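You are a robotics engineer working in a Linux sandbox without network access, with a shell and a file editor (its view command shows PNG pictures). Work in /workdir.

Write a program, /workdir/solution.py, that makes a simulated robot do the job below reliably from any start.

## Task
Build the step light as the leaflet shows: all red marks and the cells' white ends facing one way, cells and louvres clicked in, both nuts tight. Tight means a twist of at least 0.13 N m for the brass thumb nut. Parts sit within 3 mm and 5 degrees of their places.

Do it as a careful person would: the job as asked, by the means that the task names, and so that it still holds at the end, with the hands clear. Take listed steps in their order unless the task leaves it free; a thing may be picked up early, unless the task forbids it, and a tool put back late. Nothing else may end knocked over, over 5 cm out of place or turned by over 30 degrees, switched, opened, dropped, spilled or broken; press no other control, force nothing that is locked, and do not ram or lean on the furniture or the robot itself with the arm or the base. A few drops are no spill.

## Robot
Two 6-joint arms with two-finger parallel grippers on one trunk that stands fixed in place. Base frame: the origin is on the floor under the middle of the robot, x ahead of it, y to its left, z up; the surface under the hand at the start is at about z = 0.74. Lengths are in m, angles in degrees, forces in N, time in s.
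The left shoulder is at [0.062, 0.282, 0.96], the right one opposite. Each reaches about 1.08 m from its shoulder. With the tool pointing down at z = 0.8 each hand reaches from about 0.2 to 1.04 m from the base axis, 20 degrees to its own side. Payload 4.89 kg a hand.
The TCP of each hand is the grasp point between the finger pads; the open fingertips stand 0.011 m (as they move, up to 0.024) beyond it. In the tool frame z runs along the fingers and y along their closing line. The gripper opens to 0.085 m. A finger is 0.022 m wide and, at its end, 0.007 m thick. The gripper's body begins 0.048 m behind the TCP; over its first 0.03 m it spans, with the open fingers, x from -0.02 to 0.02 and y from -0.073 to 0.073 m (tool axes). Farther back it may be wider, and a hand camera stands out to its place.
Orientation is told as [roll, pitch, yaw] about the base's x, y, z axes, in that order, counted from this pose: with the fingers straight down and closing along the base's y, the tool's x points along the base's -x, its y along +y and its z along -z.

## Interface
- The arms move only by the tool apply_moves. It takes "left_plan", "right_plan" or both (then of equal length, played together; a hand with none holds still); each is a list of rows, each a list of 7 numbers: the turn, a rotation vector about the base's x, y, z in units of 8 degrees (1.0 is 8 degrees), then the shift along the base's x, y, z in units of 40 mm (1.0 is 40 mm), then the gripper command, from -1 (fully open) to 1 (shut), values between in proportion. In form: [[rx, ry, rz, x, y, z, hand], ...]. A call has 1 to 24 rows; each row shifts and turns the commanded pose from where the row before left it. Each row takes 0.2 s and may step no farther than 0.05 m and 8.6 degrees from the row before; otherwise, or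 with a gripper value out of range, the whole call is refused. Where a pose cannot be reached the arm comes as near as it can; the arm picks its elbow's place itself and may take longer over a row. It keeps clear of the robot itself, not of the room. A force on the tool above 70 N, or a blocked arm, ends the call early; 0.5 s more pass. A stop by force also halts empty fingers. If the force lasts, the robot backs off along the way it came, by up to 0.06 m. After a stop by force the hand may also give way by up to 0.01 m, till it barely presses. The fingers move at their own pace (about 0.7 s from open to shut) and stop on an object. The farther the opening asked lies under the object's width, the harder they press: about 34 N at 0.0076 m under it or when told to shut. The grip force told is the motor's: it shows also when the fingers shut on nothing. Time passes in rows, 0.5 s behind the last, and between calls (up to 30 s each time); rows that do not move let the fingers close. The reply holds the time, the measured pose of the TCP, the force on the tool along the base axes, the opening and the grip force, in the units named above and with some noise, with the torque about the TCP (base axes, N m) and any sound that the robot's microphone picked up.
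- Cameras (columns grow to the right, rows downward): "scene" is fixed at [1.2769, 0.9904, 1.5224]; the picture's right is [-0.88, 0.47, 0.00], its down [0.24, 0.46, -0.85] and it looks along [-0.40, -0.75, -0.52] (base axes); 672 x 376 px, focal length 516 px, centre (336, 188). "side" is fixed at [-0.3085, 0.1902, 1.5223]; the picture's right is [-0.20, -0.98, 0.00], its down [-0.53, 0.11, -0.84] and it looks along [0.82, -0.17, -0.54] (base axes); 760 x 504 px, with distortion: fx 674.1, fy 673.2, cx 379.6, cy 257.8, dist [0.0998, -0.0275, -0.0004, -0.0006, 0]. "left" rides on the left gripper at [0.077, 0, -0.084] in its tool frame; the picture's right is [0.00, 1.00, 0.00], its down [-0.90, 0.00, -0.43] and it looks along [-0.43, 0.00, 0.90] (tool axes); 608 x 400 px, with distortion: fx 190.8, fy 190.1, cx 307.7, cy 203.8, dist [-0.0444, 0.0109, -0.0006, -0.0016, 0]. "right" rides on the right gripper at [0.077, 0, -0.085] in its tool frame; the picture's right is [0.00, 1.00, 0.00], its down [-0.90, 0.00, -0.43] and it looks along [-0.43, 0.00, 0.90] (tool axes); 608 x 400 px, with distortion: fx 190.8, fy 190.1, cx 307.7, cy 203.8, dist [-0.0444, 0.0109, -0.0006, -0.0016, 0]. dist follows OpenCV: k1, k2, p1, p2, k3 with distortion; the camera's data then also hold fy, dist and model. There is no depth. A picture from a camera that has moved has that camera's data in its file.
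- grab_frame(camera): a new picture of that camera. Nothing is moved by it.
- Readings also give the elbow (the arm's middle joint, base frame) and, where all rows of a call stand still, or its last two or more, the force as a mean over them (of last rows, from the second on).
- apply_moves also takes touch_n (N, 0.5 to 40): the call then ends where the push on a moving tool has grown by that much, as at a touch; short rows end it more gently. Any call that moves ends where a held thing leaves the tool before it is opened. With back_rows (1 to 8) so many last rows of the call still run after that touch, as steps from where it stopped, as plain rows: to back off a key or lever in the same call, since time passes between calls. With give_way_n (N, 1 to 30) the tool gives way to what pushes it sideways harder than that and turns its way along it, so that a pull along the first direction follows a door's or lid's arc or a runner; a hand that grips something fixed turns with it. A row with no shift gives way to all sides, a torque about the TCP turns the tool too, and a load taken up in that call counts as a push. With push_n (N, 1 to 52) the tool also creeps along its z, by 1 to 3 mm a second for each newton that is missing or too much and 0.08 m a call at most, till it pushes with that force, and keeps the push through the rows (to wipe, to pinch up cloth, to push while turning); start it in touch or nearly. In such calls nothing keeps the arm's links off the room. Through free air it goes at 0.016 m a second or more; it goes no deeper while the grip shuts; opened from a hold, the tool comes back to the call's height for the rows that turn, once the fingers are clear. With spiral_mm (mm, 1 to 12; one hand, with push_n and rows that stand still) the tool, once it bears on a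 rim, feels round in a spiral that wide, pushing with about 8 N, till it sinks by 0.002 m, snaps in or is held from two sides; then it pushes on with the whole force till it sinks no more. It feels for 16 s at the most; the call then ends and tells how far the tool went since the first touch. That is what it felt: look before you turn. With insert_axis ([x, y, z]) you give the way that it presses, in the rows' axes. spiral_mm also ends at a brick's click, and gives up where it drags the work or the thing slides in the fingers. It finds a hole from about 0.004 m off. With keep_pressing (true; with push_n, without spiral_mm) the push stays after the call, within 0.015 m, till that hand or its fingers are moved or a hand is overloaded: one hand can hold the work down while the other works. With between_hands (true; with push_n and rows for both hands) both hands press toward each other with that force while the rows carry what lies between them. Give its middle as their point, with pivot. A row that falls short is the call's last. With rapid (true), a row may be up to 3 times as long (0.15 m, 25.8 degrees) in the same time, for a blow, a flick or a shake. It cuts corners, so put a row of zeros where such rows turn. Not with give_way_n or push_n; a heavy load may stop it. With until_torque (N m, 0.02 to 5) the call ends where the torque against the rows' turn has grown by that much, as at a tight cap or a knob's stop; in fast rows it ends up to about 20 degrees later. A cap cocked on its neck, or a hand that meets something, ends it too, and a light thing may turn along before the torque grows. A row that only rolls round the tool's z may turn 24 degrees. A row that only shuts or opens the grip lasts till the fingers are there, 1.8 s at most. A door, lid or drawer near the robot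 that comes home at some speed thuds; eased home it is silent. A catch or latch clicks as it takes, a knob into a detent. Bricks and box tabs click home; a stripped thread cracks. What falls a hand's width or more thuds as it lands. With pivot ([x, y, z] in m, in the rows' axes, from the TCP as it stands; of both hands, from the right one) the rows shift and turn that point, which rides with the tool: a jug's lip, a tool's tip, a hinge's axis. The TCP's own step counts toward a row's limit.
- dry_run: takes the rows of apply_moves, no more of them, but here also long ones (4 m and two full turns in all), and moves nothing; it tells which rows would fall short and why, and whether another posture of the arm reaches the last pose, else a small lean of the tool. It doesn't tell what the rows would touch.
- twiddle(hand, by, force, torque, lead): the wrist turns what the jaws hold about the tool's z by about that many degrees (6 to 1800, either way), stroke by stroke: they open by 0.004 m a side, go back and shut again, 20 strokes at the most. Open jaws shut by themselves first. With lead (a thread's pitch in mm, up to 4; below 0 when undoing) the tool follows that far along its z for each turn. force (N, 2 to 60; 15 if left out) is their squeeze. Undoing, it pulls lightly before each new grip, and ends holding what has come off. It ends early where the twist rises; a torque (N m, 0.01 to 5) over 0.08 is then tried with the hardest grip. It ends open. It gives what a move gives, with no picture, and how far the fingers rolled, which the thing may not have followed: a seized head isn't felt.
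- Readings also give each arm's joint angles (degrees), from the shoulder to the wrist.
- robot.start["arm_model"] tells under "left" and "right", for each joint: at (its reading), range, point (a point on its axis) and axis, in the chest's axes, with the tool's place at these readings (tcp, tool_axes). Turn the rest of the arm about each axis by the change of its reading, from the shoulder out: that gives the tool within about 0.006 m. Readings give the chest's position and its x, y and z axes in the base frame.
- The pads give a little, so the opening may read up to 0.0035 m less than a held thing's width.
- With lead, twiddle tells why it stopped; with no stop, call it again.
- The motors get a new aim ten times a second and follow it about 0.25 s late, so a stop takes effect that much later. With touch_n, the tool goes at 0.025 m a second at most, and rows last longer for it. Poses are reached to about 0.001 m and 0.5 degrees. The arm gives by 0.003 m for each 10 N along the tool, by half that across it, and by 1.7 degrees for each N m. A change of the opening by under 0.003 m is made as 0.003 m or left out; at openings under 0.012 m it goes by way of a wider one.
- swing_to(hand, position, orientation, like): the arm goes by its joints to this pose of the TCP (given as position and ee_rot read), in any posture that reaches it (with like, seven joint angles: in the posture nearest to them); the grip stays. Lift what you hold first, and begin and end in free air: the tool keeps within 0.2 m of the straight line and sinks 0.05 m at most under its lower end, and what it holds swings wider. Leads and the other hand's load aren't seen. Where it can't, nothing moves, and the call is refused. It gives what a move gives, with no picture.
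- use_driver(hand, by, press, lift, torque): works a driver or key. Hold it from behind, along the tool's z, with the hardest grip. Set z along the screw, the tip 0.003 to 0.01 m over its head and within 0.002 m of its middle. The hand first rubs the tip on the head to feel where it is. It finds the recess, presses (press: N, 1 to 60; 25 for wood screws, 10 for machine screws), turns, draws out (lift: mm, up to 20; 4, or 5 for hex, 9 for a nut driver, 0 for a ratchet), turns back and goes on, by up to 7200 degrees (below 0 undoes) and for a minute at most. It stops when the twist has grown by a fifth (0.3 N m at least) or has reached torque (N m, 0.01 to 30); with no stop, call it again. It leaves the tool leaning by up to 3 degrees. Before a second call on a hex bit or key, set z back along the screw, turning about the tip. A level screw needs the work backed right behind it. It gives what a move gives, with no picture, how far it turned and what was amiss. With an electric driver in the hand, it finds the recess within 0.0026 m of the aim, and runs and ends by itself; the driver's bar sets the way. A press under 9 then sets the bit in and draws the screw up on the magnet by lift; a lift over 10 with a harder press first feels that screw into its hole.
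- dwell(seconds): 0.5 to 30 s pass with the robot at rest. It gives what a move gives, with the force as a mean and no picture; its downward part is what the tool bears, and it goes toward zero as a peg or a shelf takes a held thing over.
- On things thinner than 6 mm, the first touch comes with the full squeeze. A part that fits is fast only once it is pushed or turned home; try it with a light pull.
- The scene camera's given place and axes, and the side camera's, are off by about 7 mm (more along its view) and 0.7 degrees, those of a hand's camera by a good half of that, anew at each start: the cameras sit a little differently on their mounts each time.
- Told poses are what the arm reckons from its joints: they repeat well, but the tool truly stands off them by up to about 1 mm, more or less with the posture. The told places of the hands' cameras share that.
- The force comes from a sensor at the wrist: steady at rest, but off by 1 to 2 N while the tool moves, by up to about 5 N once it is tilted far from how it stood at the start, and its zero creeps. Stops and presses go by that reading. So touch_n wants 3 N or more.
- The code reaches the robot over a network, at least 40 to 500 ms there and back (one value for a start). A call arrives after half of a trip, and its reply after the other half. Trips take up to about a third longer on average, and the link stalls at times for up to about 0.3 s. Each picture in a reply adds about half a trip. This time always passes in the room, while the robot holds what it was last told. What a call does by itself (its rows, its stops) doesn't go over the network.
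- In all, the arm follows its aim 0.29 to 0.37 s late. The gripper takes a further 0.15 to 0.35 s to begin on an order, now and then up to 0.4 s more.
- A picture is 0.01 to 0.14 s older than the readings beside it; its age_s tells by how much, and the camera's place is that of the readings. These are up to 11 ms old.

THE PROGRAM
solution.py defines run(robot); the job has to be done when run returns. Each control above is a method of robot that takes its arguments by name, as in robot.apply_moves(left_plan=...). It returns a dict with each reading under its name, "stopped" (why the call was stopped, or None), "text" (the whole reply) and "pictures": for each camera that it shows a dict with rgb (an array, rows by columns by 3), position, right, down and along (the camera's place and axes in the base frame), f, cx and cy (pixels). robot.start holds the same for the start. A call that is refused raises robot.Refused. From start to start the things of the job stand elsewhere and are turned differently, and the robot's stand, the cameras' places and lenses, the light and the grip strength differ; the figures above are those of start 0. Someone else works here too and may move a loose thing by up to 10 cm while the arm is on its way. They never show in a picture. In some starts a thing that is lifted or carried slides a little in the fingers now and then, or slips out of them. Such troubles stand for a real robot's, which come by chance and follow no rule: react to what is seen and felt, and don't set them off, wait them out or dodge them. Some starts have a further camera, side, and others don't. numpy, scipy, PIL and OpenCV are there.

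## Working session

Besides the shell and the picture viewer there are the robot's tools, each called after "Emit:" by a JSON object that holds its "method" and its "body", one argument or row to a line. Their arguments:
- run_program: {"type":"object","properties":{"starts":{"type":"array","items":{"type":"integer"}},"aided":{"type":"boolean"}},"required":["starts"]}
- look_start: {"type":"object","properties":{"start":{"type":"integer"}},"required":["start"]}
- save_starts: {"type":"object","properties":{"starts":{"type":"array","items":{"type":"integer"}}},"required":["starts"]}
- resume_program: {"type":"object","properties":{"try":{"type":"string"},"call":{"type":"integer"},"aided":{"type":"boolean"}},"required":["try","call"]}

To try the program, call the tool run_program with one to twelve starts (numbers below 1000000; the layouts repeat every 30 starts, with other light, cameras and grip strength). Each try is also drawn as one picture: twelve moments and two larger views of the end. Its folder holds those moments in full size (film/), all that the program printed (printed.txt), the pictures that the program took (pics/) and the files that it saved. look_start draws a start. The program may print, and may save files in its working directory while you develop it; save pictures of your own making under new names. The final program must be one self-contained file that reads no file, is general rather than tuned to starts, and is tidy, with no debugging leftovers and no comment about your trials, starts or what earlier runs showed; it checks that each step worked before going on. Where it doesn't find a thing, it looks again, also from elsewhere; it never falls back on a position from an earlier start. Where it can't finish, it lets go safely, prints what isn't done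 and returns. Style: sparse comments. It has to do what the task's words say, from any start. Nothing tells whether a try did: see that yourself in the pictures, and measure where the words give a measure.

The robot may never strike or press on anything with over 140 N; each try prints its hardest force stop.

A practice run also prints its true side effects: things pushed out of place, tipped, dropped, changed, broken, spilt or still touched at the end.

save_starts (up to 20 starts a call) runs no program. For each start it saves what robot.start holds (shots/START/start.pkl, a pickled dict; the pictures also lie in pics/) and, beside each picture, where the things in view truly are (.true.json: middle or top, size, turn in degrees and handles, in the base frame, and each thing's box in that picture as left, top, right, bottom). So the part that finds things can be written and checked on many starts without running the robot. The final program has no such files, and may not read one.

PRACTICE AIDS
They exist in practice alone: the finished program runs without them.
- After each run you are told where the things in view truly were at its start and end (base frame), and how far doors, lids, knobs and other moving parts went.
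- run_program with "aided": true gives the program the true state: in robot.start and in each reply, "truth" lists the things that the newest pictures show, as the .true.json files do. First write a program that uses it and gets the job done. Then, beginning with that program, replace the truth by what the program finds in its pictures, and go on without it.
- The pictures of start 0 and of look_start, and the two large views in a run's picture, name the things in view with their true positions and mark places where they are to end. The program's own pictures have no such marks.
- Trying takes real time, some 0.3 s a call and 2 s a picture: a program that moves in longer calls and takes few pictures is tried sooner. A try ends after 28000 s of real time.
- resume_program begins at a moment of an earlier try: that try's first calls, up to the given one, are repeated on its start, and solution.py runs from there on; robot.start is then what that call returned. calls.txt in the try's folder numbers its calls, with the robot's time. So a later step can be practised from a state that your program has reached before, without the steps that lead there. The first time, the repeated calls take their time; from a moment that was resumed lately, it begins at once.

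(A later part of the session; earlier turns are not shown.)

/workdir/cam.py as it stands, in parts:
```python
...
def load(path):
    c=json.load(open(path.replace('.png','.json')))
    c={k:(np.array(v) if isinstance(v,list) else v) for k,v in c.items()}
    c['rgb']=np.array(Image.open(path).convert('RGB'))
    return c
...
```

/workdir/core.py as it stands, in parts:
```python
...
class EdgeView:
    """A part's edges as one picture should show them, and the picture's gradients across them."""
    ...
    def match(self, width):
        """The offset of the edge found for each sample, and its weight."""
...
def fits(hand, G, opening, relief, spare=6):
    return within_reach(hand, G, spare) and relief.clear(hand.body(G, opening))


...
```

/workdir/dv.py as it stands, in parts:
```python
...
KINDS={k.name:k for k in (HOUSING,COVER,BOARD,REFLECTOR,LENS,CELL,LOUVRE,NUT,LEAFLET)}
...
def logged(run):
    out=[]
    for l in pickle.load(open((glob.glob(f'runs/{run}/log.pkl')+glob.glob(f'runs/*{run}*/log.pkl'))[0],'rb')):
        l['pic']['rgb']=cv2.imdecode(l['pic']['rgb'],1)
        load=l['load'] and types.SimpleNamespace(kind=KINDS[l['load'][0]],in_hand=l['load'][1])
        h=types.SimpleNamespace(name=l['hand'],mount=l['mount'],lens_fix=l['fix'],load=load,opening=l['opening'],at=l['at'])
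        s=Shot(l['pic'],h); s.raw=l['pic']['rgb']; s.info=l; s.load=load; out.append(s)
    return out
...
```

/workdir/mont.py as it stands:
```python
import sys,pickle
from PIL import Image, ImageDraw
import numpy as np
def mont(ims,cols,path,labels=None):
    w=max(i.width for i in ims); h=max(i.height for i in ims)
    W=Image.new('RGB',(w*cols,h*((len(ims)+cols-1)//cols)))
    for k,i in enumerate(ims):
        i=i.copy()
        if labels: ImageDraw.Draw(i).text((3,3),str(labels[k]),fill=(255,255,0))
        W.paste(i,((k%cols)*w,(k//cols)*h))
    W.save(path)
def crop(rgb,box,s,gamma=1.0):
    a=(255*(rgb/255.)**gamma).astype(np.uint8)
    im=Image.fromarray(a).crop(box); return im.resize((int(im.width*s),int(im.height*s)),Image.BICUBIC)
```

Emit:
{"method": "run_program", "body": {
  "starts": [60,61,62,63,64,65,66,67,68,69,70,71],
  "aided": true
}}

```text
start 60: the program ran to its end; ended at 725 s after 382 calls; force stops 0; side effects: none; picture: runs/017_start60/film.png
truly, at the start (base frame, m): step light housing middle [0.642, 0.077, 0.769], turned 141.0 degrees; green lamp board middle [0.837, 0.296, 0.751], turned -116.0 degrees; white reflector middle [0.902, 0.265, 0.755], turned -116.0 degrees; blue lens middle [0.967, 0.233, 0.753], turned -116.0 degrees; step light cover middle [0.804, -0.02, 0.757], turned -140.0 degrees; green cell middle [0.599, -0.059, 0.753], turned -137.0 degrees; green cell middle [0.628, -0.09, 0.753], turned -137.0 degrees; green cell middle [0.657, -0.12, 0.753], turned -137.0 degrees; brass thumb nut middle [0.531, -0.217, 0.746], turned -178.0 degrees; brass thumb nut middle [0.603, 0.007, 0.746], turned 33.0 degrees; black louvre middle [0.951, -0.018, 0.745], turned 91.0 degrees; black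 louvre middle [0.85, -0.128, 0.745], turned 179.0 degrees; black louvre middle [0.715, -0.319, 0.745], turned 95.0 degrees; black louvre middle [0.462, -0.062, 0.745], turned 107.0 degrees; cell rest middle [0.627, -0.089, 0.746], turned -137.0 degrees
truly, at the end (base frame, m): step light housing middle [0.643, 0.075, 0.769], turned 141.0 degrees; green lamp board middle [0.643, 0.074, 0.765], turned 141.0 degrees; white reflector middle [0.643, 0.075, 0.772], turned 141.0 degrees; blue lens middle [0.976, 0.251, 0.753], turned -116.0 degrees; step light cover middle [0.804, -0.02, 0.757], turned -140.0 degrees; green cell middle [0.687, 0.039, 0.755], turned 142.0 degrees; green cell middle [0.643, 0.075, 0.755], turned 141.0 degrees; green cell middle [0.598, 0.111, 0.755], turned 141.0 degrees; brass thumb nut middle [0.531, -0.217, 0.746], turned -178.0 degrees; brass thumb nut middle [0.603, 0.007, 0.746], turned 33.0 degrees; black louvre middle [0.951, -0.018, 0.745], turned 91.0 degrees; black louvre middle [0.85, -0.128, 0.745], turned 179.0 degrees; black louvre middle [0.715, -0.319, 0.745], turned 95.0 degrees; black louvre middle [0.462, -0.062, 0.745], turned 107.0 degrees
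the housing is not where it was; trying again
the housing is not where it was; trying again
the housing is not where it was; trying again
the housing is not where it was; trying again
the housing is not where it was; trying again
the housing is not where it was; trying again
the housing is not where it was; trying again
the housing is not where it was; trying again
the housing is not where it was
giving up
Not done: lens, cover, louvre, louvre, louvre, louvre, nut, nut

start 61: the program ran to its end; ended at 1128 s after 378 calls; force stops 0; side effects: none; picture: runs/017_start61/film.png
truly, at the start (base frame, m): step light housing middle [0.742, 0.17, 0.769], turned 79.0 degrees; green lamp board middle [0.888, 0.455, 0.751], turned -172.0 degrees; white reflector middle [0.898, 0.384, 0.755], turned -172.0 degrees; blue lens middle [0.907, 0.312, 0.753], turned -172.0 degrees; step light cover middle [0.85, 0.032, 0.757], turned -155.0 degrees; green cell middle [0.546, 0.025, 0.753], turned -142.0 degrees; green cell middle [0.572, -0.008, 0.753], turned -142.0 degrees; green cell middle [0.598, -0.041, 0.753], turned -142.0 degrees; brass thumb nut middle [0.57, 0.1, 0.746], turned 21.0 degrees; brass thumb nut middle [0.443, -0.06, 0.746], turned -137.0 degrees; black louvre middle [0.645, -0.061, 0.745], turned -44.0 degrees; black louvre middle [0.573, -0.177, 0.745], turned 70.0 degrees; black louvre middle [0.469, -0.093, 0.745], turned 128.0 degrees; black louvre middle [0.838, -0.124, 0.745], turned -35.0 degrees; cell rest middle [0.572, -0.007, 0.746], turned -142.0 degrees; parts rest middle [0.898, 0.384, 0.745], turned -172.0 degrees
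truly, at the end (base frame, m): step light housing middle [0.742, 0.166, 0.769], turned 80.0 degrees; green lamp board middle [0.742, 0.165, 0.765], turned -101.0 degrees; white reflector middle [0.742, 0.165, 0.772], turned -101.0 degrees; blue lens middle [0.742, 0.165, 0.78], turned -101.0 degrees; step light cover middle [0.742, 0.165, 0.775], turned 80.0 degrees; green cell middle [0.732, 0.11, 0.755], turned 79.0 degrees; green cell middle [0.742, 0.166, 0.756], turned 80.0 degrees; green cell middle [0.752, 0.222, 0.756], turned 79.0 degrees; brass thumb nut middle [0.76, 0.265, 0.794], turned 113.0 degrees; brass thumb nut middle [0.724, 0.066, 0.794], turned 138.0 degrees; black louvre middle [0.739, 0.148, 0.793], turned 80.0 degrees; black louvre middle [0.746, 0.183, 0.793], turned 80.0 degrees; black louvre middle [0.733, 0.112, 0.793], turned 80.0 degrees; black louvre middle [0.752, 0.219, 0.793], turned 80.0 degrees
The step light is built.

start 62: the program ran to its end; ended at 1124 s after 466 calls; force stops 0; side effects: none; picture: runs/017_start62/film.png
truly, at the start (base frame, m): step light housing middle [0.705, 0.201, 0.769], turned -147.0 degrees; green lamp board middle [1.002, 0.31, 0.751], turned -160.0 degrees; white reflector middle [1.026, 0.242, 0.755], turned -160.0 degrees; blue lens middle [1.05, 0.175, 0.753], turned -160.0 degrees; step light cover middle [0.854, -0.007, 0.757], turned 25.0 degrees; green cell middle [0.587, -0.002, 0.753], turned -101.0 degrees; green cell middle [0.629, -0.01, 0.753], turned -101.0 degrees; green cell middle [0.67, -0.018, 0.753], turned -101.0 degrees; brass thumb nut middle [0.785, -0.176, 0.746], turned -149.0 degrees; brass thumb nut middle [0.519, -0.031, 0.746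], turned -132.0 degrees; black louvre middle [0.379, 0.006, 0.745], turned 61.0 degrees; black louvre middle [0.74, 0.113, 0.745], turned -56.0 degrees; black louvre middle [0.527, -0.108, 0.745], turned 30.0 degrees; black louvre middle [0.709, -0.139, 0.745], turned -156.0 degrees; cell rest middle [0.628, -0.01, 0.746], turned -101.0 degrees; parts rest middle [1.026, 0.242, 0.745], turned -160.0 degrees
truly, at the end (base frame, m): step light housing middle [0.704, 0.202, 0.769], turned -148.0 degrees; green lamp board middle [0.704, 0.201, 0.765], turned -148.0 degrees; white reflector middle [0.705, 0.202, 0.772], turned -148.0 degrees; blue lens middle [0.704, 0.202, 0.78], turned -148.0 degrees; step light cover middle [0.703, 0.202, 0.775], turned -148.0 degrees; green cell middle [0.752, 0.232, 0.755], turned -148.0 degrees; green cell middle [0.656, 0.171, 0.755], turned -148.0 degrees; green cell middle [0.704, 0.202, 0.755], turned -148.0 degrees; brass thumb nut middle [0.618, 0.148, 0.794], turned -135.0 degrees; brass thumb nut middle [0.789, 0.256, 0.794], turned -89.0 degrees; black louvre middle [0.719, 0.211, 0.793], turned -148.0 degrees; black louvre middle [0.658, 0.173, 0.793], turned -148.0 degrees; black louvre middle [0.688, 0.192, 0.793], turned -148.0 degrees; black louvre middle [0.749, 0.23, 0.793], turned -148.0 degrees
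the housing is not where it was; trying again
The step light is built.

start 63: the program ran to its end; ended at 768 s after 388 calls; force stops 0; side effects: none; picture: runs/017_start63/film.png
truly, at the start (base frame, m): step light housing middle [0.686, 0.151, 0.769], turned -43.0 degrees; green lamp board middle [0.906, 0.312, 0.751], turned -130.0 degrees; white reflector middle [0.962, 0.266, 0.755], turned -130.0 degrees; blue lens middle [1.017, 0.22, 0.753], turned -130.0 degrees; step light cover middle [0.807, -0.005, 0.757], turned -123.0 degrees; green cell middle [0.594, 0.053, 0.753], turned -111.0 degrees; green cell middle [0.633, 0.038, 0.753], turned -111.0 degrees; green cell middle [0.672, 0.023, 0.753], turned -111.0 degrees; brass thumb nut middle [0.512, 0.089, 0.746], turned 84.0 degrees; brass thumb nut middle [0.584, -0.122, 0.746], turned -89.0 degrees; black louvre middle [0.853, 0.158, 0.745], turned -134.0 degrees; black louvre middle [0.554, -0.224, 0.745], turned 177.0 degrees; black louvre middle [0.913, -0.055, 0.745], turned 8.0 degrees; black louvre middle [0.715, -0.268, 0.745], turned -53.0 degrees; cell rest middle [0.632, 0.038, 0.746], turned -111.0 degrees; step light leaflet middle [0.999, -0.207, 0.873], turned -137.0 degrees
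truly, at the end (base frame, m): step light housing middle [0.687, 0.152, 0.769], turned -43.0 degrees; green lamp board middle [0.687, 0.152, 0.765], turned 137.0 degrees; white reflector middle [0.688, 0.152, 0.772], turned 137.0 degrees; blue lens middle [0.992, 0.25, 0.753], turned -127.0 degrees; step light cover middle [0.807, -0.005, 0.757], turned -123.0 degrees; green cell middle [0.646, 0.191, 0.755], turned -44.0 degrees; green cell middle [0.687, 0.152, 0.755], turned -44.0 degrees; green cell middle [0.729, 0.113, 0.755], turned -43.0 degrees; brass thumb nut middle [0.512, 0.089, 0.746], turned 84.0 degrees; brass thumb nut middle [0.584, -0.122, 0.746], turned -89.0 degrees; black louvre middle [0.853, 0.158, 0.745], turned -134.0 degrees; black louvre middle [0.554, -0.224, 0.745], turned 177.0 degrees; black louvre middle [0.913, -0.055, 0.745], turned 8.0 degrees; black louvre middle [0.715, -0.268, 0.745], turned -53.0 degrees
the housing is not where it was; trying again
the housing is not where it was; trying again
the housing is not where it was; trying again
the housing is not where it was; trying again
the housing is not where it was; trying again
the housing is not where it was; trying again
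the housing is not where it was; trying again
the housing is not where it was; trying again
the housing is not where it was
giving up
Not done: lens, cover, louvre, louvre, louvre, louvre, nut, nut

start 64: the program ran to its end; ended at 433 s after 253 calls; force stops 0; side effects: none; picture: runs/017_start64/film.png
truly, at the start (base frame, m): step light housing middle [0.717, 0.14, 0.769], turned 143.0 degrees; green lamp board middle [0.871, 0.298, 0.751], turned -144.0 degrees; white reflector middle [0.913, 0.239, 0.755], turned -144.0 degrees; blue lens middle [0.955, 0.181, 0.753], turned -144.0 degrees; step light cover middle [0.884, -0.109, 0.757], turned -129.0 degrees; green cell middle [0.618, 0.049, 0.753], turned -119.0 degrees; green cell middle [0.655, 0.029, 0.753], turned -119.0 degrees; green cell middle [0.692, 0.009, 0.753], turned -119.0 degrees; brass thumb nut middle [0.73, -0.044, 0.746], turned 175.0 degrees; brass thumb nut middle [0.578, -0.208, 0.746], turned -164.0 degrees; black louvre middle [0.652, -0.293, 0.745], turned -84.0 degrees; black louvre middle [0.628, -0.136, 0.745], turned -119.0 degrees; black louvre middle [0.783, -0.005, 0.745], turned 143.0 degrees; black louvre middle [0.743, -0.192, 0.745], turned 24.0 degrees; cell rest middle [0.654, 0.03, 0.746], turned -119.0 degrees; parts rest middle [0.913, 0.239, 0.745], turned -144.0 degrees
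truly, at the end (base frame, m): step light housing middle [0.718, 0.14, 0.769], turned 143.0 degrees; green lamp board middle [0.69, 0.094, 0.741], turned 140.0 degrees; white reflector middle [0.915, 0.241, 0.755], turned -139.0 degrees; blue lens middle [0.955, 0.181, 0.753], turned -144.0 degrees; step light cover middle [0.884, -0.109, 0.757], turned -129.0 degrees; green cell middle [0.763, 0.106, 0.755], turned 143.0 degrees; green cell middle [0.718, 0.14, 0.756], turned 143.0 degrees; green cell middle [0.672, 0.175, 0.755], turned 143.0 degrees; brass thumb nut middle [0.73, -0.044, 0.746], turned 175.0 degrees; brass thumb nut middle [0.578, -0.208, 0.746], turned -164.0 degrees; black louvre middle [0.652, -0.293, 0.745], turned -84.0 degrees; black louvre middle [0.628, -0.136, 0.745], turned -119.0 degrees; black louvre middle [0.783, -0.005, 0.745], turned 143.0 degrees; black louvre middle [0.743, -0.192, 0.745], turned 24.0 degrees
the board has slipped out of the fingers; trying again
the fingers did not get the board; trying again
the fingers did not get the board; trying again
the fingers did not get the board; trying again
the fingers did not get the board; trying again
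the fingers did not get the board; trying again
the fingers did not get the board; trying again
the fingers did not get the board; trying again
the board has slipped out of the fingers
giving up
Not done: board, reflector, lens, cover, louvre, louvre, louvre, louvre, nut, nut

start 65: the program ran to its end; ended at 780 s after 378 calls; force stops 0; side effects: none; picture: runs/017_start65/film.png
truly, at the start (base frame, m): step light housing middle [0.66, 0.134, 0.769], turned -171.0 degrees; green lamp board middle [0.946, 0.289, 0.751], turned -140.0 degrees; white reflector middle [0.992, 0.234, 0.755], turned -140.0 degrees; blue lens middle [1.038, 0.178, 0.753], turned -140.0 degrees; step light cover middle [0.798, -0.046, 0.757], turned -79.0 degrees; green cell middle [0.598, -0.042, 0.753], turned -158.0 degrees; green cell middle [0.614, -0.081, 0.753], turned -158.0 degrees; green cell middle [0.629, -0.12, 0.753], turned -158.0 degrees; brass thumb nut middle [0.699, -0.139, 0.746], turned 39.0 degrees; brass thumb nut middle [0.529, -0.172, 0.746], turned 59.0 degrees; black louvre middle [0.484, 0.114, 0.745], turned -149.0 degrees; black louvre middle [0.775, -0.234, 0.745], turned 154.0 degrees; black louvre middle [0.673, -0.2, 0.745], turned 150.0 degrees; black louvre middle [0.596, -0.312, 0.745], turned -152.0 degrees; cell rest middle [0.613, -0.08, 0.746], turned -158.0 degrees
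truly, at the end (base frame, m): step light housing middle [0.66, 0.134, 0.769], turned -171.0 degrees; green lamp board middle [0.66, 0.134, 0.765], turned -172.0 degrees; white reflector middle [0.66, 0.134, 0.772], turned -172.0 degrees; blue lens middle [0.852, 0.3, 0.743], turned -135.0 degrees; step light cover middle [0.798, -0.046, 0.757], turned -79.0 degrees; green cell middle [0.603, 0.126, 0.755], turned -172.0 degrees; green cell middle [0.716, 0.143, 0.755], turned -172.0 degrees; green cell middle [0.66, 0.134, 0.755], turned -172.0 degrees; brass thumb nut middle [0.699, -0.139, 0.746], turned 39.0 degrees; brass thumb nut middle [0.529, -0.172, 0.746], turned 59.0 degrees; black louvre middle [0.484, 0.114, 0.745], turned -149.0 degrees; black louvre middle [0.775, -0.234, 0.745], turned 154.0 degrees; black louvre middle [0.673, -0.2, 0.745], turned 150.0 degrees; black louvre middle [0.596, -0.312, 0.745], turned -152.0 degrees
the housing is not where it was; trying again
the lens has slipped out of the fingers; trying again
the housing is not where it was; trying again
the housing is not where it was; trying again
the lens has slipped out of the fingers; trying again
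the housing is not where it was; trying again
the housing is not where it was; trying again
the housing is not where it was; trying again
the housing is not where it was
giving up
Not done: lens, cover, louvre, louvre, louvre, louvre, nut, nut

start 66: the program ran to its end; ended at 1330 s after 487 calls; force stops 0; side effects: none; picture: runs/017_start66/film.png
truly, at the start (base frame, m): step light housing middle [0.855, 0.009, 0.769], turned -23.0 degrees; green lamp board middle [0.904, 0.324, 0.751], turned -166.0 degrees; white reflector middle [0.921, 0.255, 0.755], turned -166.0 degrees; blue lens middle [0.939, 0.185, 0.753], turned -166.0 degrees; step light cover middle [0.611, 0.056, 0.757], turned -133.0 degrees; green cell middle [0.686, -0.132, 0.753], turned -159.0 degrees; green cell middle [0.702, -0.171, 0.753], turned -159.0 degrees; green cell middle [0.717, -0.21, 0.753], turned -159.0 degrees; brass thumb nut middle [0.58, -0.076, 0.746], turned -67.0 degrees; brass thumb nut middle [0.64, -0.041, 0.746], turned -24.0 degrees; black louvre middle [0.81, -0.097, 0.745], turned -134.0 degrees; black louvre middle [0.562, -0.265, 0.745], turned 49.0 degrees; black louvre middle [0.446, -0.084, 0.745], turned -37.0 degrees; black louvre middle [0.647, -0.252, 0.745], turned -138.0 degrees; cell rest middle [0.701, -0.17, 0.746], turned -159.0 degrees
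truly, at the end (base frame, m): step light housing middle [0.746, 0.176, 0.769], turned -53.0 degrees; green lamp board middle [0.745, 0.176, 0.765], turned 127.0 degrees; white reflector middle [0.746, 0.176, 0.772], turned 127.0 degrees; blue lens middle [0.746, 0.176, 0.78], turned 127.0 degrees; step light cover middle [0.745, 0.176, 0.775], turned -53.0 degrees; green cell middle [0.746, 0.176, 0.755], turned -53.0 degrees; green cell middle [0.711, 0.222, 0.755], turned -53.0 degrees; green cell middle [0.78, 0.131, 0.755], turned -53.0 degrees; brass thumb nut middle [0.807, 0.096, 0.794], turned -116.0 degrees; brass thumb nut middle [0.685, 0.257, 0.794], turned -61.0 degrees; black louvre middle [0.778, 0.133, 0.793], turned -53.0 degrees; black louvre middle [0.734, 0.191, 0.793], turned -53.0 degrees; black louvre middle [0.712, 0.219, 0.793], turned -53.0 degrees; black louvre middle [0.756, 0.162, 0.793], turned -53.0 degrees
the louvre has slipped out of the fingers; trying again
The step light is built.

start 67: the program ran to its end; ended at 332 s after 195 calls; force stops 0; side effects: none; picture: runs/017_start67/film.png
truly, at the start (base frame, m): step light housing middle [0.733, 0.181, 0.769], turned -133.0 degrees; green lamp board middle [0.919, 0.239, 0.751], turned -133.0 degrees; white reflector middle [0.971, 0.19, 0.755], turned -133.0 degrees; blue lens middle [1.023, 0.141, 0.753], turned -133.0 degrees; step light cover middle [0.89, -0.088, 0.757], turned -141.0 degrees; green cell middle [0.601, -0.061, 0.753], turned -120.0 degrees; green cell middle [0.638, -0.082, 0.753], turned -120.0 degrees; green cell middle [0.674, -0.103, 0.753], turned -120.0 degrees; brass thumb nut middle [0.771, -0.032, 0.746],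 turned 52.0 degrees; brass thumb nut middle [0.768, -0.222, 0.746], turned -47.0 degrees; black louvre middle [0.586, -0.228, 0.745], turned -136.0 degrees; black louvre middle [0.515, -0.108, 0.745], turned 6.0 degrees; black louvre middle [0.714, -0.269, 0.745], turned 117.0 degrees; black louvre middle [0.56, 0.017, 0.745], turned -103.0 degrees; cell rest middle [0.637, -0.082, 0.746], turned -120.0 degrees
truly, at the end (base frame, m): step light housing middle [0.733, 0.177, 0.769], turned -134.0 degrees; green lamp board middle [0.733, 0.177, 0.767], turned -134.0 degrees; white reflector middle [0.742, 0.169, 0.779], turned -131.0 degrees; blue lens middle [1.023, 0.141, 0.753], turned -133.0 degrees; step light cover middle [0.89, -0.088, 0.757], turned -141.0 degrees; green cell middle [0.733, 0.177, 0.756], turned -134.0 degrees; green cell middle [0.694, 0.136, 0.755], turned -134.0 degrees; green cell middle [0.773, 0.218, 0.755], turned -133.0 degrees; brass thumb nut middle [0.771, -0.032, 0.746], turned 52.0 degrees; brass thumb nut middle [0.768, -0.222, 0.746], turned -47.0 degrees; black louvre middle [0.586, -0.228, 0.745], turned -136.0 degrees; black louvre middle [0.515, -0.108, 0.745], turned 6.0 degrees; black louvre middle [0.714, -0.269, 0.745], turned 117.0 degrees; black louvre middle [0.56, 0.017, 0.745], turned -103.0 degrees
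the reflector has slipped out of the fingers; trying again
the reflector cannot be brought within reach; trying again
the reflector lies otherwise than expected; trying again
the reflector is not where it was; trying again
the reflector cannot be brought within reach; trying again
the reflector lies otherwise than expected; trying again
the reflector is not where it was; trying again
the reflector cannot be brought within reach; trying again
the reflector lies otherwise than expected
giving up
Not done: reflector, lens, cover, louvre, louvre, louvre, louvre, nut, nut

start 68: the program ran to its end; ended at 628 s after 313 calls; force stops 0; side effects: none; picture: runs/017_start68/film.png
truly, at the start (base frame, m): step light housing middle [0.67, 0.101, 0.769], turned -175.0 degrees; green lamp board middle [0.863, 0.358, 0.751], turned -136.0 degrees; white reflector middle [0.913, 0.306, 0.755], turned -136.0 degrees; blue lens middle [0.963, 0.254, 0.753], turned -136.0 degrees; step light cover middle [0.863, -0.029, 0.757], turned -157.0 degrees; green cell middle [0.627, -0.072, 0.753], turned -139.0 degrees; green cell middle [0.655, -0.104, 0.753], turned -139.0 degrees; green cell middle [0.682, -0.135, 0.753], turned -139.0 degrees; brass thumb nut middle [0.624, -0.355, 0.746], turned -32.0 degrees; brass thumb nut middle [0.526, -0.223, 0.746], turned -49.0 degrees; black louvre middle [0.5, 0.072, 0.745], turned -138.0 degrees; black louvre middle [0.654, -0.233, 0.745], turned -97.0 degrees; black louvre middle [0.79, -0.191, 0.745], turned -131.0 degrees; black louvre middle [0.421, -0.074, 0.745], turned -59.0 degrees; cell rest middle [0.654, -0.103, 0.746], turned -139.0 degrees; parts rest middle [0.913, 0.306, 0.745], turned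 -136.0 degrees
truly, at the end (base frame, m): step light housing middle [0.67, 0.101, 0.769], turned -175.0 degrees; green lamp board middle [0.67, 0.101, 0.765], turned -176.0 degrees; white reflector middle [0.67, 0.102, 0.772], turned -176.0 degrees; blue lens middle [0.666, 0.049, 0.743], turned -175.0 degrees; step light cover middle [0.863, -0.029, 0.757], turned -157.0 degrees; green cell middle [0.727, 0.106, 0.756], turned -175.0 degrees; green cell middle [0.614, 0.097, 0.755], turned -174.0 degrees; green cell middle [0.67, 0.102, 0.756], turned -175.0 degrees; brass thumb nut middle [0.624, -0.355, 0.746], turned -32.0 degrees; brass thumb nut middle [0.526, -0.223, 0.746], turned -49.0 degrees; black louvre middle [0.5, 0.072, 0.745], turned -138.0 degrees; black louvre middle [0.654, -0.233, 0.745], turned -97.0 degrees; black louvre middle [0.79, -0.191, 0.745], turned -131.0 degrees; black louvre middle [0.421, -0.074, 0.745], turned -59.0 degrees
the housing is not where it was; trying again
the housing is not where it was; trying again
the housing is not where it was; trying again
the lens has slipped out of the fingers; trying again
the housing is not where it was; trying again
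the lens has slipped out of the fingers; trying again
the lens cannot be brought within reach; trying again
the lens cannot be brought within reach; trying again
the lens cannot be brought within reach
giving up
Not done: lens, cover, louvre, louvre, louvre, louvre, nut, nut

start 69: the program ran to its end; ended at 1176 s after 448 calls; force stops 0; side effects: none; picture: runs/017_start69/film.png
truly, at the start (base frame, m): step light housing middle [0.693, 0.179, 0.769], turned -61.0 degrees; green lamp board middle [0.888, 0.379, 0.751], turned -110.0 degrees; white reflector middle [0.955, 0.354, 0.755], turned -110.0 degrees; blue lens middle [1.023, 0.33, 0.753], turned -110.0 degrees; step light cover middle [0.797, -0.007, 0.757], turned -137.0 degrees; green cell middle [0.58, -0.012, 0.753], turned -137.0 degrees; green cell middle [0.609, -0.043, 0.753], turned -137.0 degrees; green cell middle [0.638, -0.073, 0.753], turned -137.0 degrees; brass thumb nut middle [0.593, 0.136, 0.746], turned -129.0 degrees; brass thumb nut middle [0.607, -0.273, 0.746], turned -21.0 degrees; black louvre middle [0.574, -0.204, 0.745], turned -155.0 degrees; black louvre middle [0.708, -0.17, 0.745], turned -82.0 degrees; black louvre middle [0.416, 0.11, 0.745], turned 5.0 degrees; black louvre middle [0.443, -0.036, 0.745], turned 138.0 degrees; cell rest middle [0.608, -0.042, 0.746], turned -137.0 degrees
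truly, at the end (base frame, m): step light housing middle [0.693, 0.18, 0.769], turned -60.0 degrees; green lamp board middle [0.693, 0.18, 0.765], turned 120.0 degrees; white reflector middle [0.694, 0.18, 0.772], turned 120.0 degrees; blue lens middle [0.693, 0.18, 0.78], turned 120.0 degrees; step light cover middle [0.693, 0.181, 0.775], turned -60.0 degrees; green cell middle [0.665, 0.23, 0.756], turned -60.0 degrees; green cell middle [0.693, 0.18, 0.755], turned -60.0 degrees; green cell middle [0.721, 0.13, 0.755], turned -60.0 degrees; brass thumb nut middle [0.643, 0.268, 0.794], turned -177.0 degrees; brass thumb nut middle [0.743, 0.092, 0.794], turned -68.0 degrees; black louvre middle [0.72, 0.134, 0.793], turned -60.0 degrees; black louvre middle [0.702, 0.165, 0.793], turned -60.0 degrees; black louvre middle [0.684, 0.197, 0.793], turned -60.0 degrees; black louvre middle [0.667, 0.228, 0.793], turned -60.0 degrees
the housing is not where it was; trying again
the housing is not where it was; trying again
The step light is built.

start 70: the program ran to its end; ended at 371 s after 163 calls; force stops 0; side effects: none; picture: runs/017_start70/film.png
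truly, at the start (base frame, m): step light housing middle [0.761, 0.251, 0.769], turned -147.0 degrees; green lamp board middle [0.916, 0.109, 0.751], turned -101.0 degrees; white reflector middle [0.986, 0.095, 0.755], turned -101.0 degrees; blue lens middle [1.057, 0.081, 0.753], turned -101.0 degrees; step light cover middle [0.709, 0.051, 0.757], turned 139.0 degrees; green cell middle [0.66, -0.035, 0.753], turned -159.0 degrees; green cell middle [0.675, -0.074, 0.753], turned -159.0 degrees; green cell middle [0.69, -0.114, 0.753], turned -159.0 degrees; brass thumb nut middle [0.435, -0.159, 0.746], turned 164.0 degrees; brass thumb nut middle [0.839, -0.147, 0.746], turned -166.0 degrees; black louvre middle [0.834, -0.064, 0.745], turned 44.0 degrees; black louvre middle [0.575, -0.274, 0.745], turned 64.0 degrees; black louvre middle [0.639, -0.235, 0.745], turned 144.0 degrees; black louvre middle [0.463, 0.052, 0.745], turned -2.0 degrees; step light leaflet middle [0.934, -0.279, 0.873], turned -135.0 degrees; cell rest middle [0.675, -0.073, 0.746], turned -159.0 degrees
truly, at the end (base frame, m): step light housing middle [0.759, 0.253, 0.769], turned -148.0 degrees; green lamp board middle [0.758, 0.254, 0.765], turned -148.0 degrees; white reflector middle [0.986, 0.095, 0.755], turned -101.0 degrees; blue lens middle [1.057, 0.081, 0.753], turned -101.0 degrees; step light cover middle [0.709, 0.051, 0.757], turned 139.0 degrees; green cell middle [0.807, 0.284, 0.755], turned -148.0 degrees; green cell middle [0.759, 0.253, 0.755], turned -148.0 degrees; green cell middle [0.71, 0.223, 0.755], turned -148.0 degrees; brass thumb nut middle [0.435, -0.159, 0.746], turned 164.0 degrees; brass thumb nut middle [0.839, -0.147, 0.746], turned -166.0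 degrees; black louvre middle [0.834, -0.064, 0.745], turned 44.0 degrees; black louvre middle [0.575, -0.274, 0.745], turned 64.0 degrees; black louvre middle [0.639, -0.235, 0.745], turned 144.0 degrees; black louvre middle [0.463, 0.052, 0.745], turned -2.0 degrees
the board has slipped out of the fingers; trying again
the board has slipped out of the fingers; trying again
the board cannot be brought within reach; trying again
the board cannot be brought within reach; trying again
the board cannot be brought within reach; trying again
the board cannot be brought within reach; trying again
the board cannot be brought within reach; trying again
the board cannot be brought within reach; trying again
the board cannot be brought within reach
giving up
Not done: board, reflector, lens, cover, louvre, louvre, louvre, louvre, nut, nut

start 71: the program ran to its end; ended at 827 s after 384 calls; force stops 0; side effects: none; picture: runs/017_start71/film.png
truly, at the start (base frame, m): step light housing middle [0.635, 0.204, 0.769], turned -77.0 degrees; green lamp board middle [0.965, 0.375, 0.751], turned -173.0 degrees; white reflector middle [0.974, 0.303, 0.755], turned -173.0 degrees; blue lens middle [0.983, 0.232, 0.753], turned -173.0 degrees; step light cover middle [0.836, 0.045, 0.757], turned 54.0 degrees; green cell middle [0.623, -0.019, 0.753], turned -125.0 degrees; green cell middle [0.658, -0.044, 0.753], turned -125.0 degrees; green cell middle [0.692, -0.068, 0.753], turned -125.0 degrees; brass thumb nut middle [0.552, -0.072, 0.746], turned 27.0 degrees; brass thumb nut middle [0.483, 0.143, 0.746], turned -49.0 degrees; black louvre middle [0.591, -0.201, 0.745], turned 18.0 degrees; black louvre middle [0.7, -0.317, 0.745], turned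 -76.0 degrees; black louvre middle [0.723, -0.21, 0.745], turned 68.0 degrees; black louvre middle [0.764, -0.108, 0.745], turned 11.0 degrees; cell rest middle [0.657, -0.043, 0.746], turned -125.0 degrees; step light leaflet middle [1.025, -0.179, 0.873], turned -127.0 degrees
truly, at the end (base frame, m): step light housing middle [0.635, 0.204, 0.769], turned -77.0 degrees; green lamp board middle [0.635, 0.205, 0.765], turned 103.0 degrees; white reflector middle [0.635, 0.205, 0.772], turned 103.0 degrees; blue lens middle [0.983, 0.232, 0.753], turned -173.0 degrees; step light cover middle [0.836, 0.045, 0.757], turned 54.0 degrees; green cell middle [0.622, 0.26, 0.755], turned -77.0 degrees; green cell middle [0.635, 0.204, 0.756], turned -76.0 degrees; green cell middle [0.648, 0.149, 0.756], turned -77.0 degrees; brass thumb nut middle [0.552, -0.072, 0.746], turned 27.0 degrees; brass thumb nut middle [0.483, 0.143, 0.746], turned -49.0 degrees; black louvre middle [0.591, -0.201, 0.745], turned 18.0 degrees; black louvre middle [0.7, -0.317, 0.745], turned -76.0 degrees; black louvre middle [0.723, -0.21, 0.745], turned 68.0 degrees; black louvre middle [0.764, -0.108, 0.745], turned 11.0 degrees
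the housing is not where it was; trying again
the housing is not where it was; trying again
the housing is not where it was; trying again
the housing is not where it was; trying again
the housing is not where it was; trying again
the housing is not where it was; trying again
the housing is not where it was; trying again
the housing is not where it was; trying again
the housing is not where it was
giving up
Not done: lens, cover, louvre, louvre, louvre, louvre, nut, nut
```

```bash
cd /workdir; python3 stats.py 017 260; for s in 60 63 71; do awk '/FILL lens/{c++} c==1' runs/017_start$s/trace.txt | grep "housing\|doubt" | cut -c1-170; done
```

```text
017_start60 t=725.0 Not done: lens, cover, louvre, louvre, louvre, lou | celx3 boa ref <166:housing is not where it was> <192:housing is not where it was> <218:housing is not where it was> <244:housing is not where it was> <270:housing is not where it was> <296:housing is not where it was> <322:housing is not where it was> <348:hou
017_start61 t=1127.5 The step light is built. | cel!3 celx3 boa ref len cov loux3 relay lou nut!8 nutx2
017_start62 t=1123.7 The step light is built. | celx3 boa!18 boa!16 boa!25 boa!18 boa ref slide len <255:housing is not where it was> cov loux3 lou!5 lou!4 lou nutx2
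017_start63 t=767.9 Not done: lens, cover, louvre, louvre, louvre, lou | celx3 boa ref slide <172:housing is not where it was> <198:housing is not where it was> <224:housing is not where it was> <250:housing is not where it was> <276:housing is not where it was> <302:housing is not where it was> <328:housing is not where it was> <3
017_start64 t=432.6 Not done: board, reflector, lens, cover, louvre, l | celx3 <120:board has slipped out of fingers> <136:fingers did not get board> <152:fingers did not get board> <168:fingers did not get board> <184:fingers did not get board> <200:fingers did not get board> <216:fingers did not get board> <232:fingers did not ge
017_start65 t=780.1 Not done: lens, cover, louvre, louvre, louvre, lou | celx3 boa ref slide <182:housing is not where it was> <201:lens has slipped out of fingers> <223:housing is not where it was> <249:housing is not where it was> len!2 <292:housing is not where it was> <318:housing is not where it was> <344:housing is not where 
017_start66 t=1330.1 The step light is built. | relay celx2 relay cel boa ref len cov!15x3 cov lou!5 loux3 relay <360:louvre has slipped out of fingers> lou!5 lou nut!10x3 nutx2
017_start67 t=331.9 Not done: reflector, lens, cover, louvre, louvre,  | celx3 boa ref!14 <157:reflector has slipped out of fingers> slide relay <166:reflector cannot be brought within reach> slide <168:reflector lies otherwise than expected> <170:reflector is not where it was> slide relay <178:reflector cannot be brought within re
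017_start68 t=628.2 Not done: lens, cover, louvre, louvre, louvre, lou | celx3 boa ref <164:housing is not where it was> <190:housing is not where it was> <216:housing is not where it was> <237:lens has slipped out of fingers> relay <272:housing is not where it was> <299:lens has slipped out of fingers> relay slide <308:lens cannot
017_start69 t=1175.5 The step light is built. | celx3 boa ref slide len cov!8x2 cov!14 <227:housing is not where it was> <253:housing is not where it was> cov lou lou!4 loux3 nutx2
017_start70 t=370.6 Not done: board, reflector, lens, cover, louvre, l | celx3 <115:board has slipped out of fingers> <140:board has slipped out of fingers> slide relay <150:board cannot be brought within reach> slide relay <152:board cannot be brought within reach> slide relay <154:board cannot be brought within reach> slide relay
017_start71 t=826.6 Not done: lens, cover, louvre, louvre, louvre, lou | celx3 boa ref <168:housing is not where it was> <194:housing is not where it was> <220:housing is not where it was> <246:housing is not where it was> <272:housing is not where it was> <298:housing is not where it was> <324:housing is not where it was> <350:hou
[162]   fit 47 housing [45, 46] [645.79  70.41 740.01 141.02   0.     0.01] d [-5.89  0.8   0.   -0.   -0.    0.05] sup 0.36 n 143 err [0.08 0.17 0.09]
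[162]  doubt inf
[166]   fit 50 housing [45, 46, 47, 48] [642.7   72.57 740.01 140.99   0.01   0.01] d [-2.13  1.06  0.   -0.   -0.    0.01] sup 0.46 n 259 err [0.12 0.16 0.07]
[166]  doubt inf
[166] TROUBLE in fill the housing is not where it was
[173] FIND_AGAIN housing[641.71  74.74 740.01 140.97   0.     0.01]
[177]  found housing[641.1   75.14 740.   141.07   0.     0.  ]
[168]   fit 49 housing [47, 48] [686.98 151.43 740.   -43.5   -0.    -0.  ] d [-0.   -1.    0.    0.    0.   -0.16] sup 0.35 n 125 err [3.   0.17 0.09]
[168]  doubt inf
[172]   fit 52 housing [47, 48, 49, 50] [686.94 151.28 740.   -43.55  -0.    -0.  ] d [ 0.07 -1.14  0.    0.    0.   -0.21] sup 0.41 n 303 err [0.1  0.15 0.07]
[172]  doubt inf
[172] TROUBLE in fill the housing is not where it was
[179] FIND_AGAIN housing[687.67 152.16 740.   -43.34  -0.    -0.  ]
[183]  found housing[687.83 151.69 740.   -43.36   0.     0.  ]
[164]   fit 47 housing [45, 46] [633.52 203.86 740.01 -76.95  -0.    -0.  ] d [-0.72 -0.85  0.    0.    0.   -0.09] sup 0.36 n 169 err [0.07 0.18 0.11]
[164]  doubt inf
[168]   fit 50 housing [45, 46, 47, 48] [633.73 203.14 740.01 -76.95  -0.    -0.  ] d [ 0.03 -0.8   0.    0.    0.   -0.09] sup 0.39 n 330 err [0.07 0.14 0.08]
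[168]  doubt inf
[168] TROUBLE in fill the housing is not where it was
[175] FIND_AGAIN housing[634.5  203.35 740.01 -76.86  -0.    -0.  ]
[179]  found housing[635.28 202.14 740.   -77.2    0.     0.  ]
```

```bash
cd /workdir; cat > tmp/vf.py <<'E'
import sys; sys.path.insert(0,'/workdir')
from dv import *
def fitview(run,i,which=None,sc=2.2,bx=(120,0,490,330),T=None):
    S=CACHE.setdefault(run,None) or logged(run); CACHE[run]=S
    f=pickle.load(open(f'runs/{run}/fits.pkl','rb'))[i]; K=KINDS[f['kind']]; out=[]
    T=f['pose'] if T is None else T
    for j in (f['shots'] if which is None else [f['shots'][w] for w in which]):
        s=S[j]; v=EdgeView(K,T,s,f['solids'],3)
        im=crop(s.raw,bx,sc,0.75); d=ImageDraw.Draw(im)
        if v.count:
            off,w=v.match(1.0)
            for (u,q),o,ww in zip((v.pixels+0.5-bx[:2])*sc,off,w): d.ellipse([u-1,q-1,u+1,q+1],fill=(0,255,0) if abs(o)<0.8 and ww>0.3 else (255,0,255) if ww>0.3 else (0,255,255))
        out.append(im)
    return out
CACHE={}
if __name__=='__main__':
    ims=[];a=sys.argv[1:]
    for run,i in zip(a[::2],a[1::2]): ims+=fitview(run,int(i))[:2]
    mont(ims,2,'tmp/a.png')
E
python3 tmp/vf.py 017_start60 47 017_start71 47
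```

```text
(no output)
```

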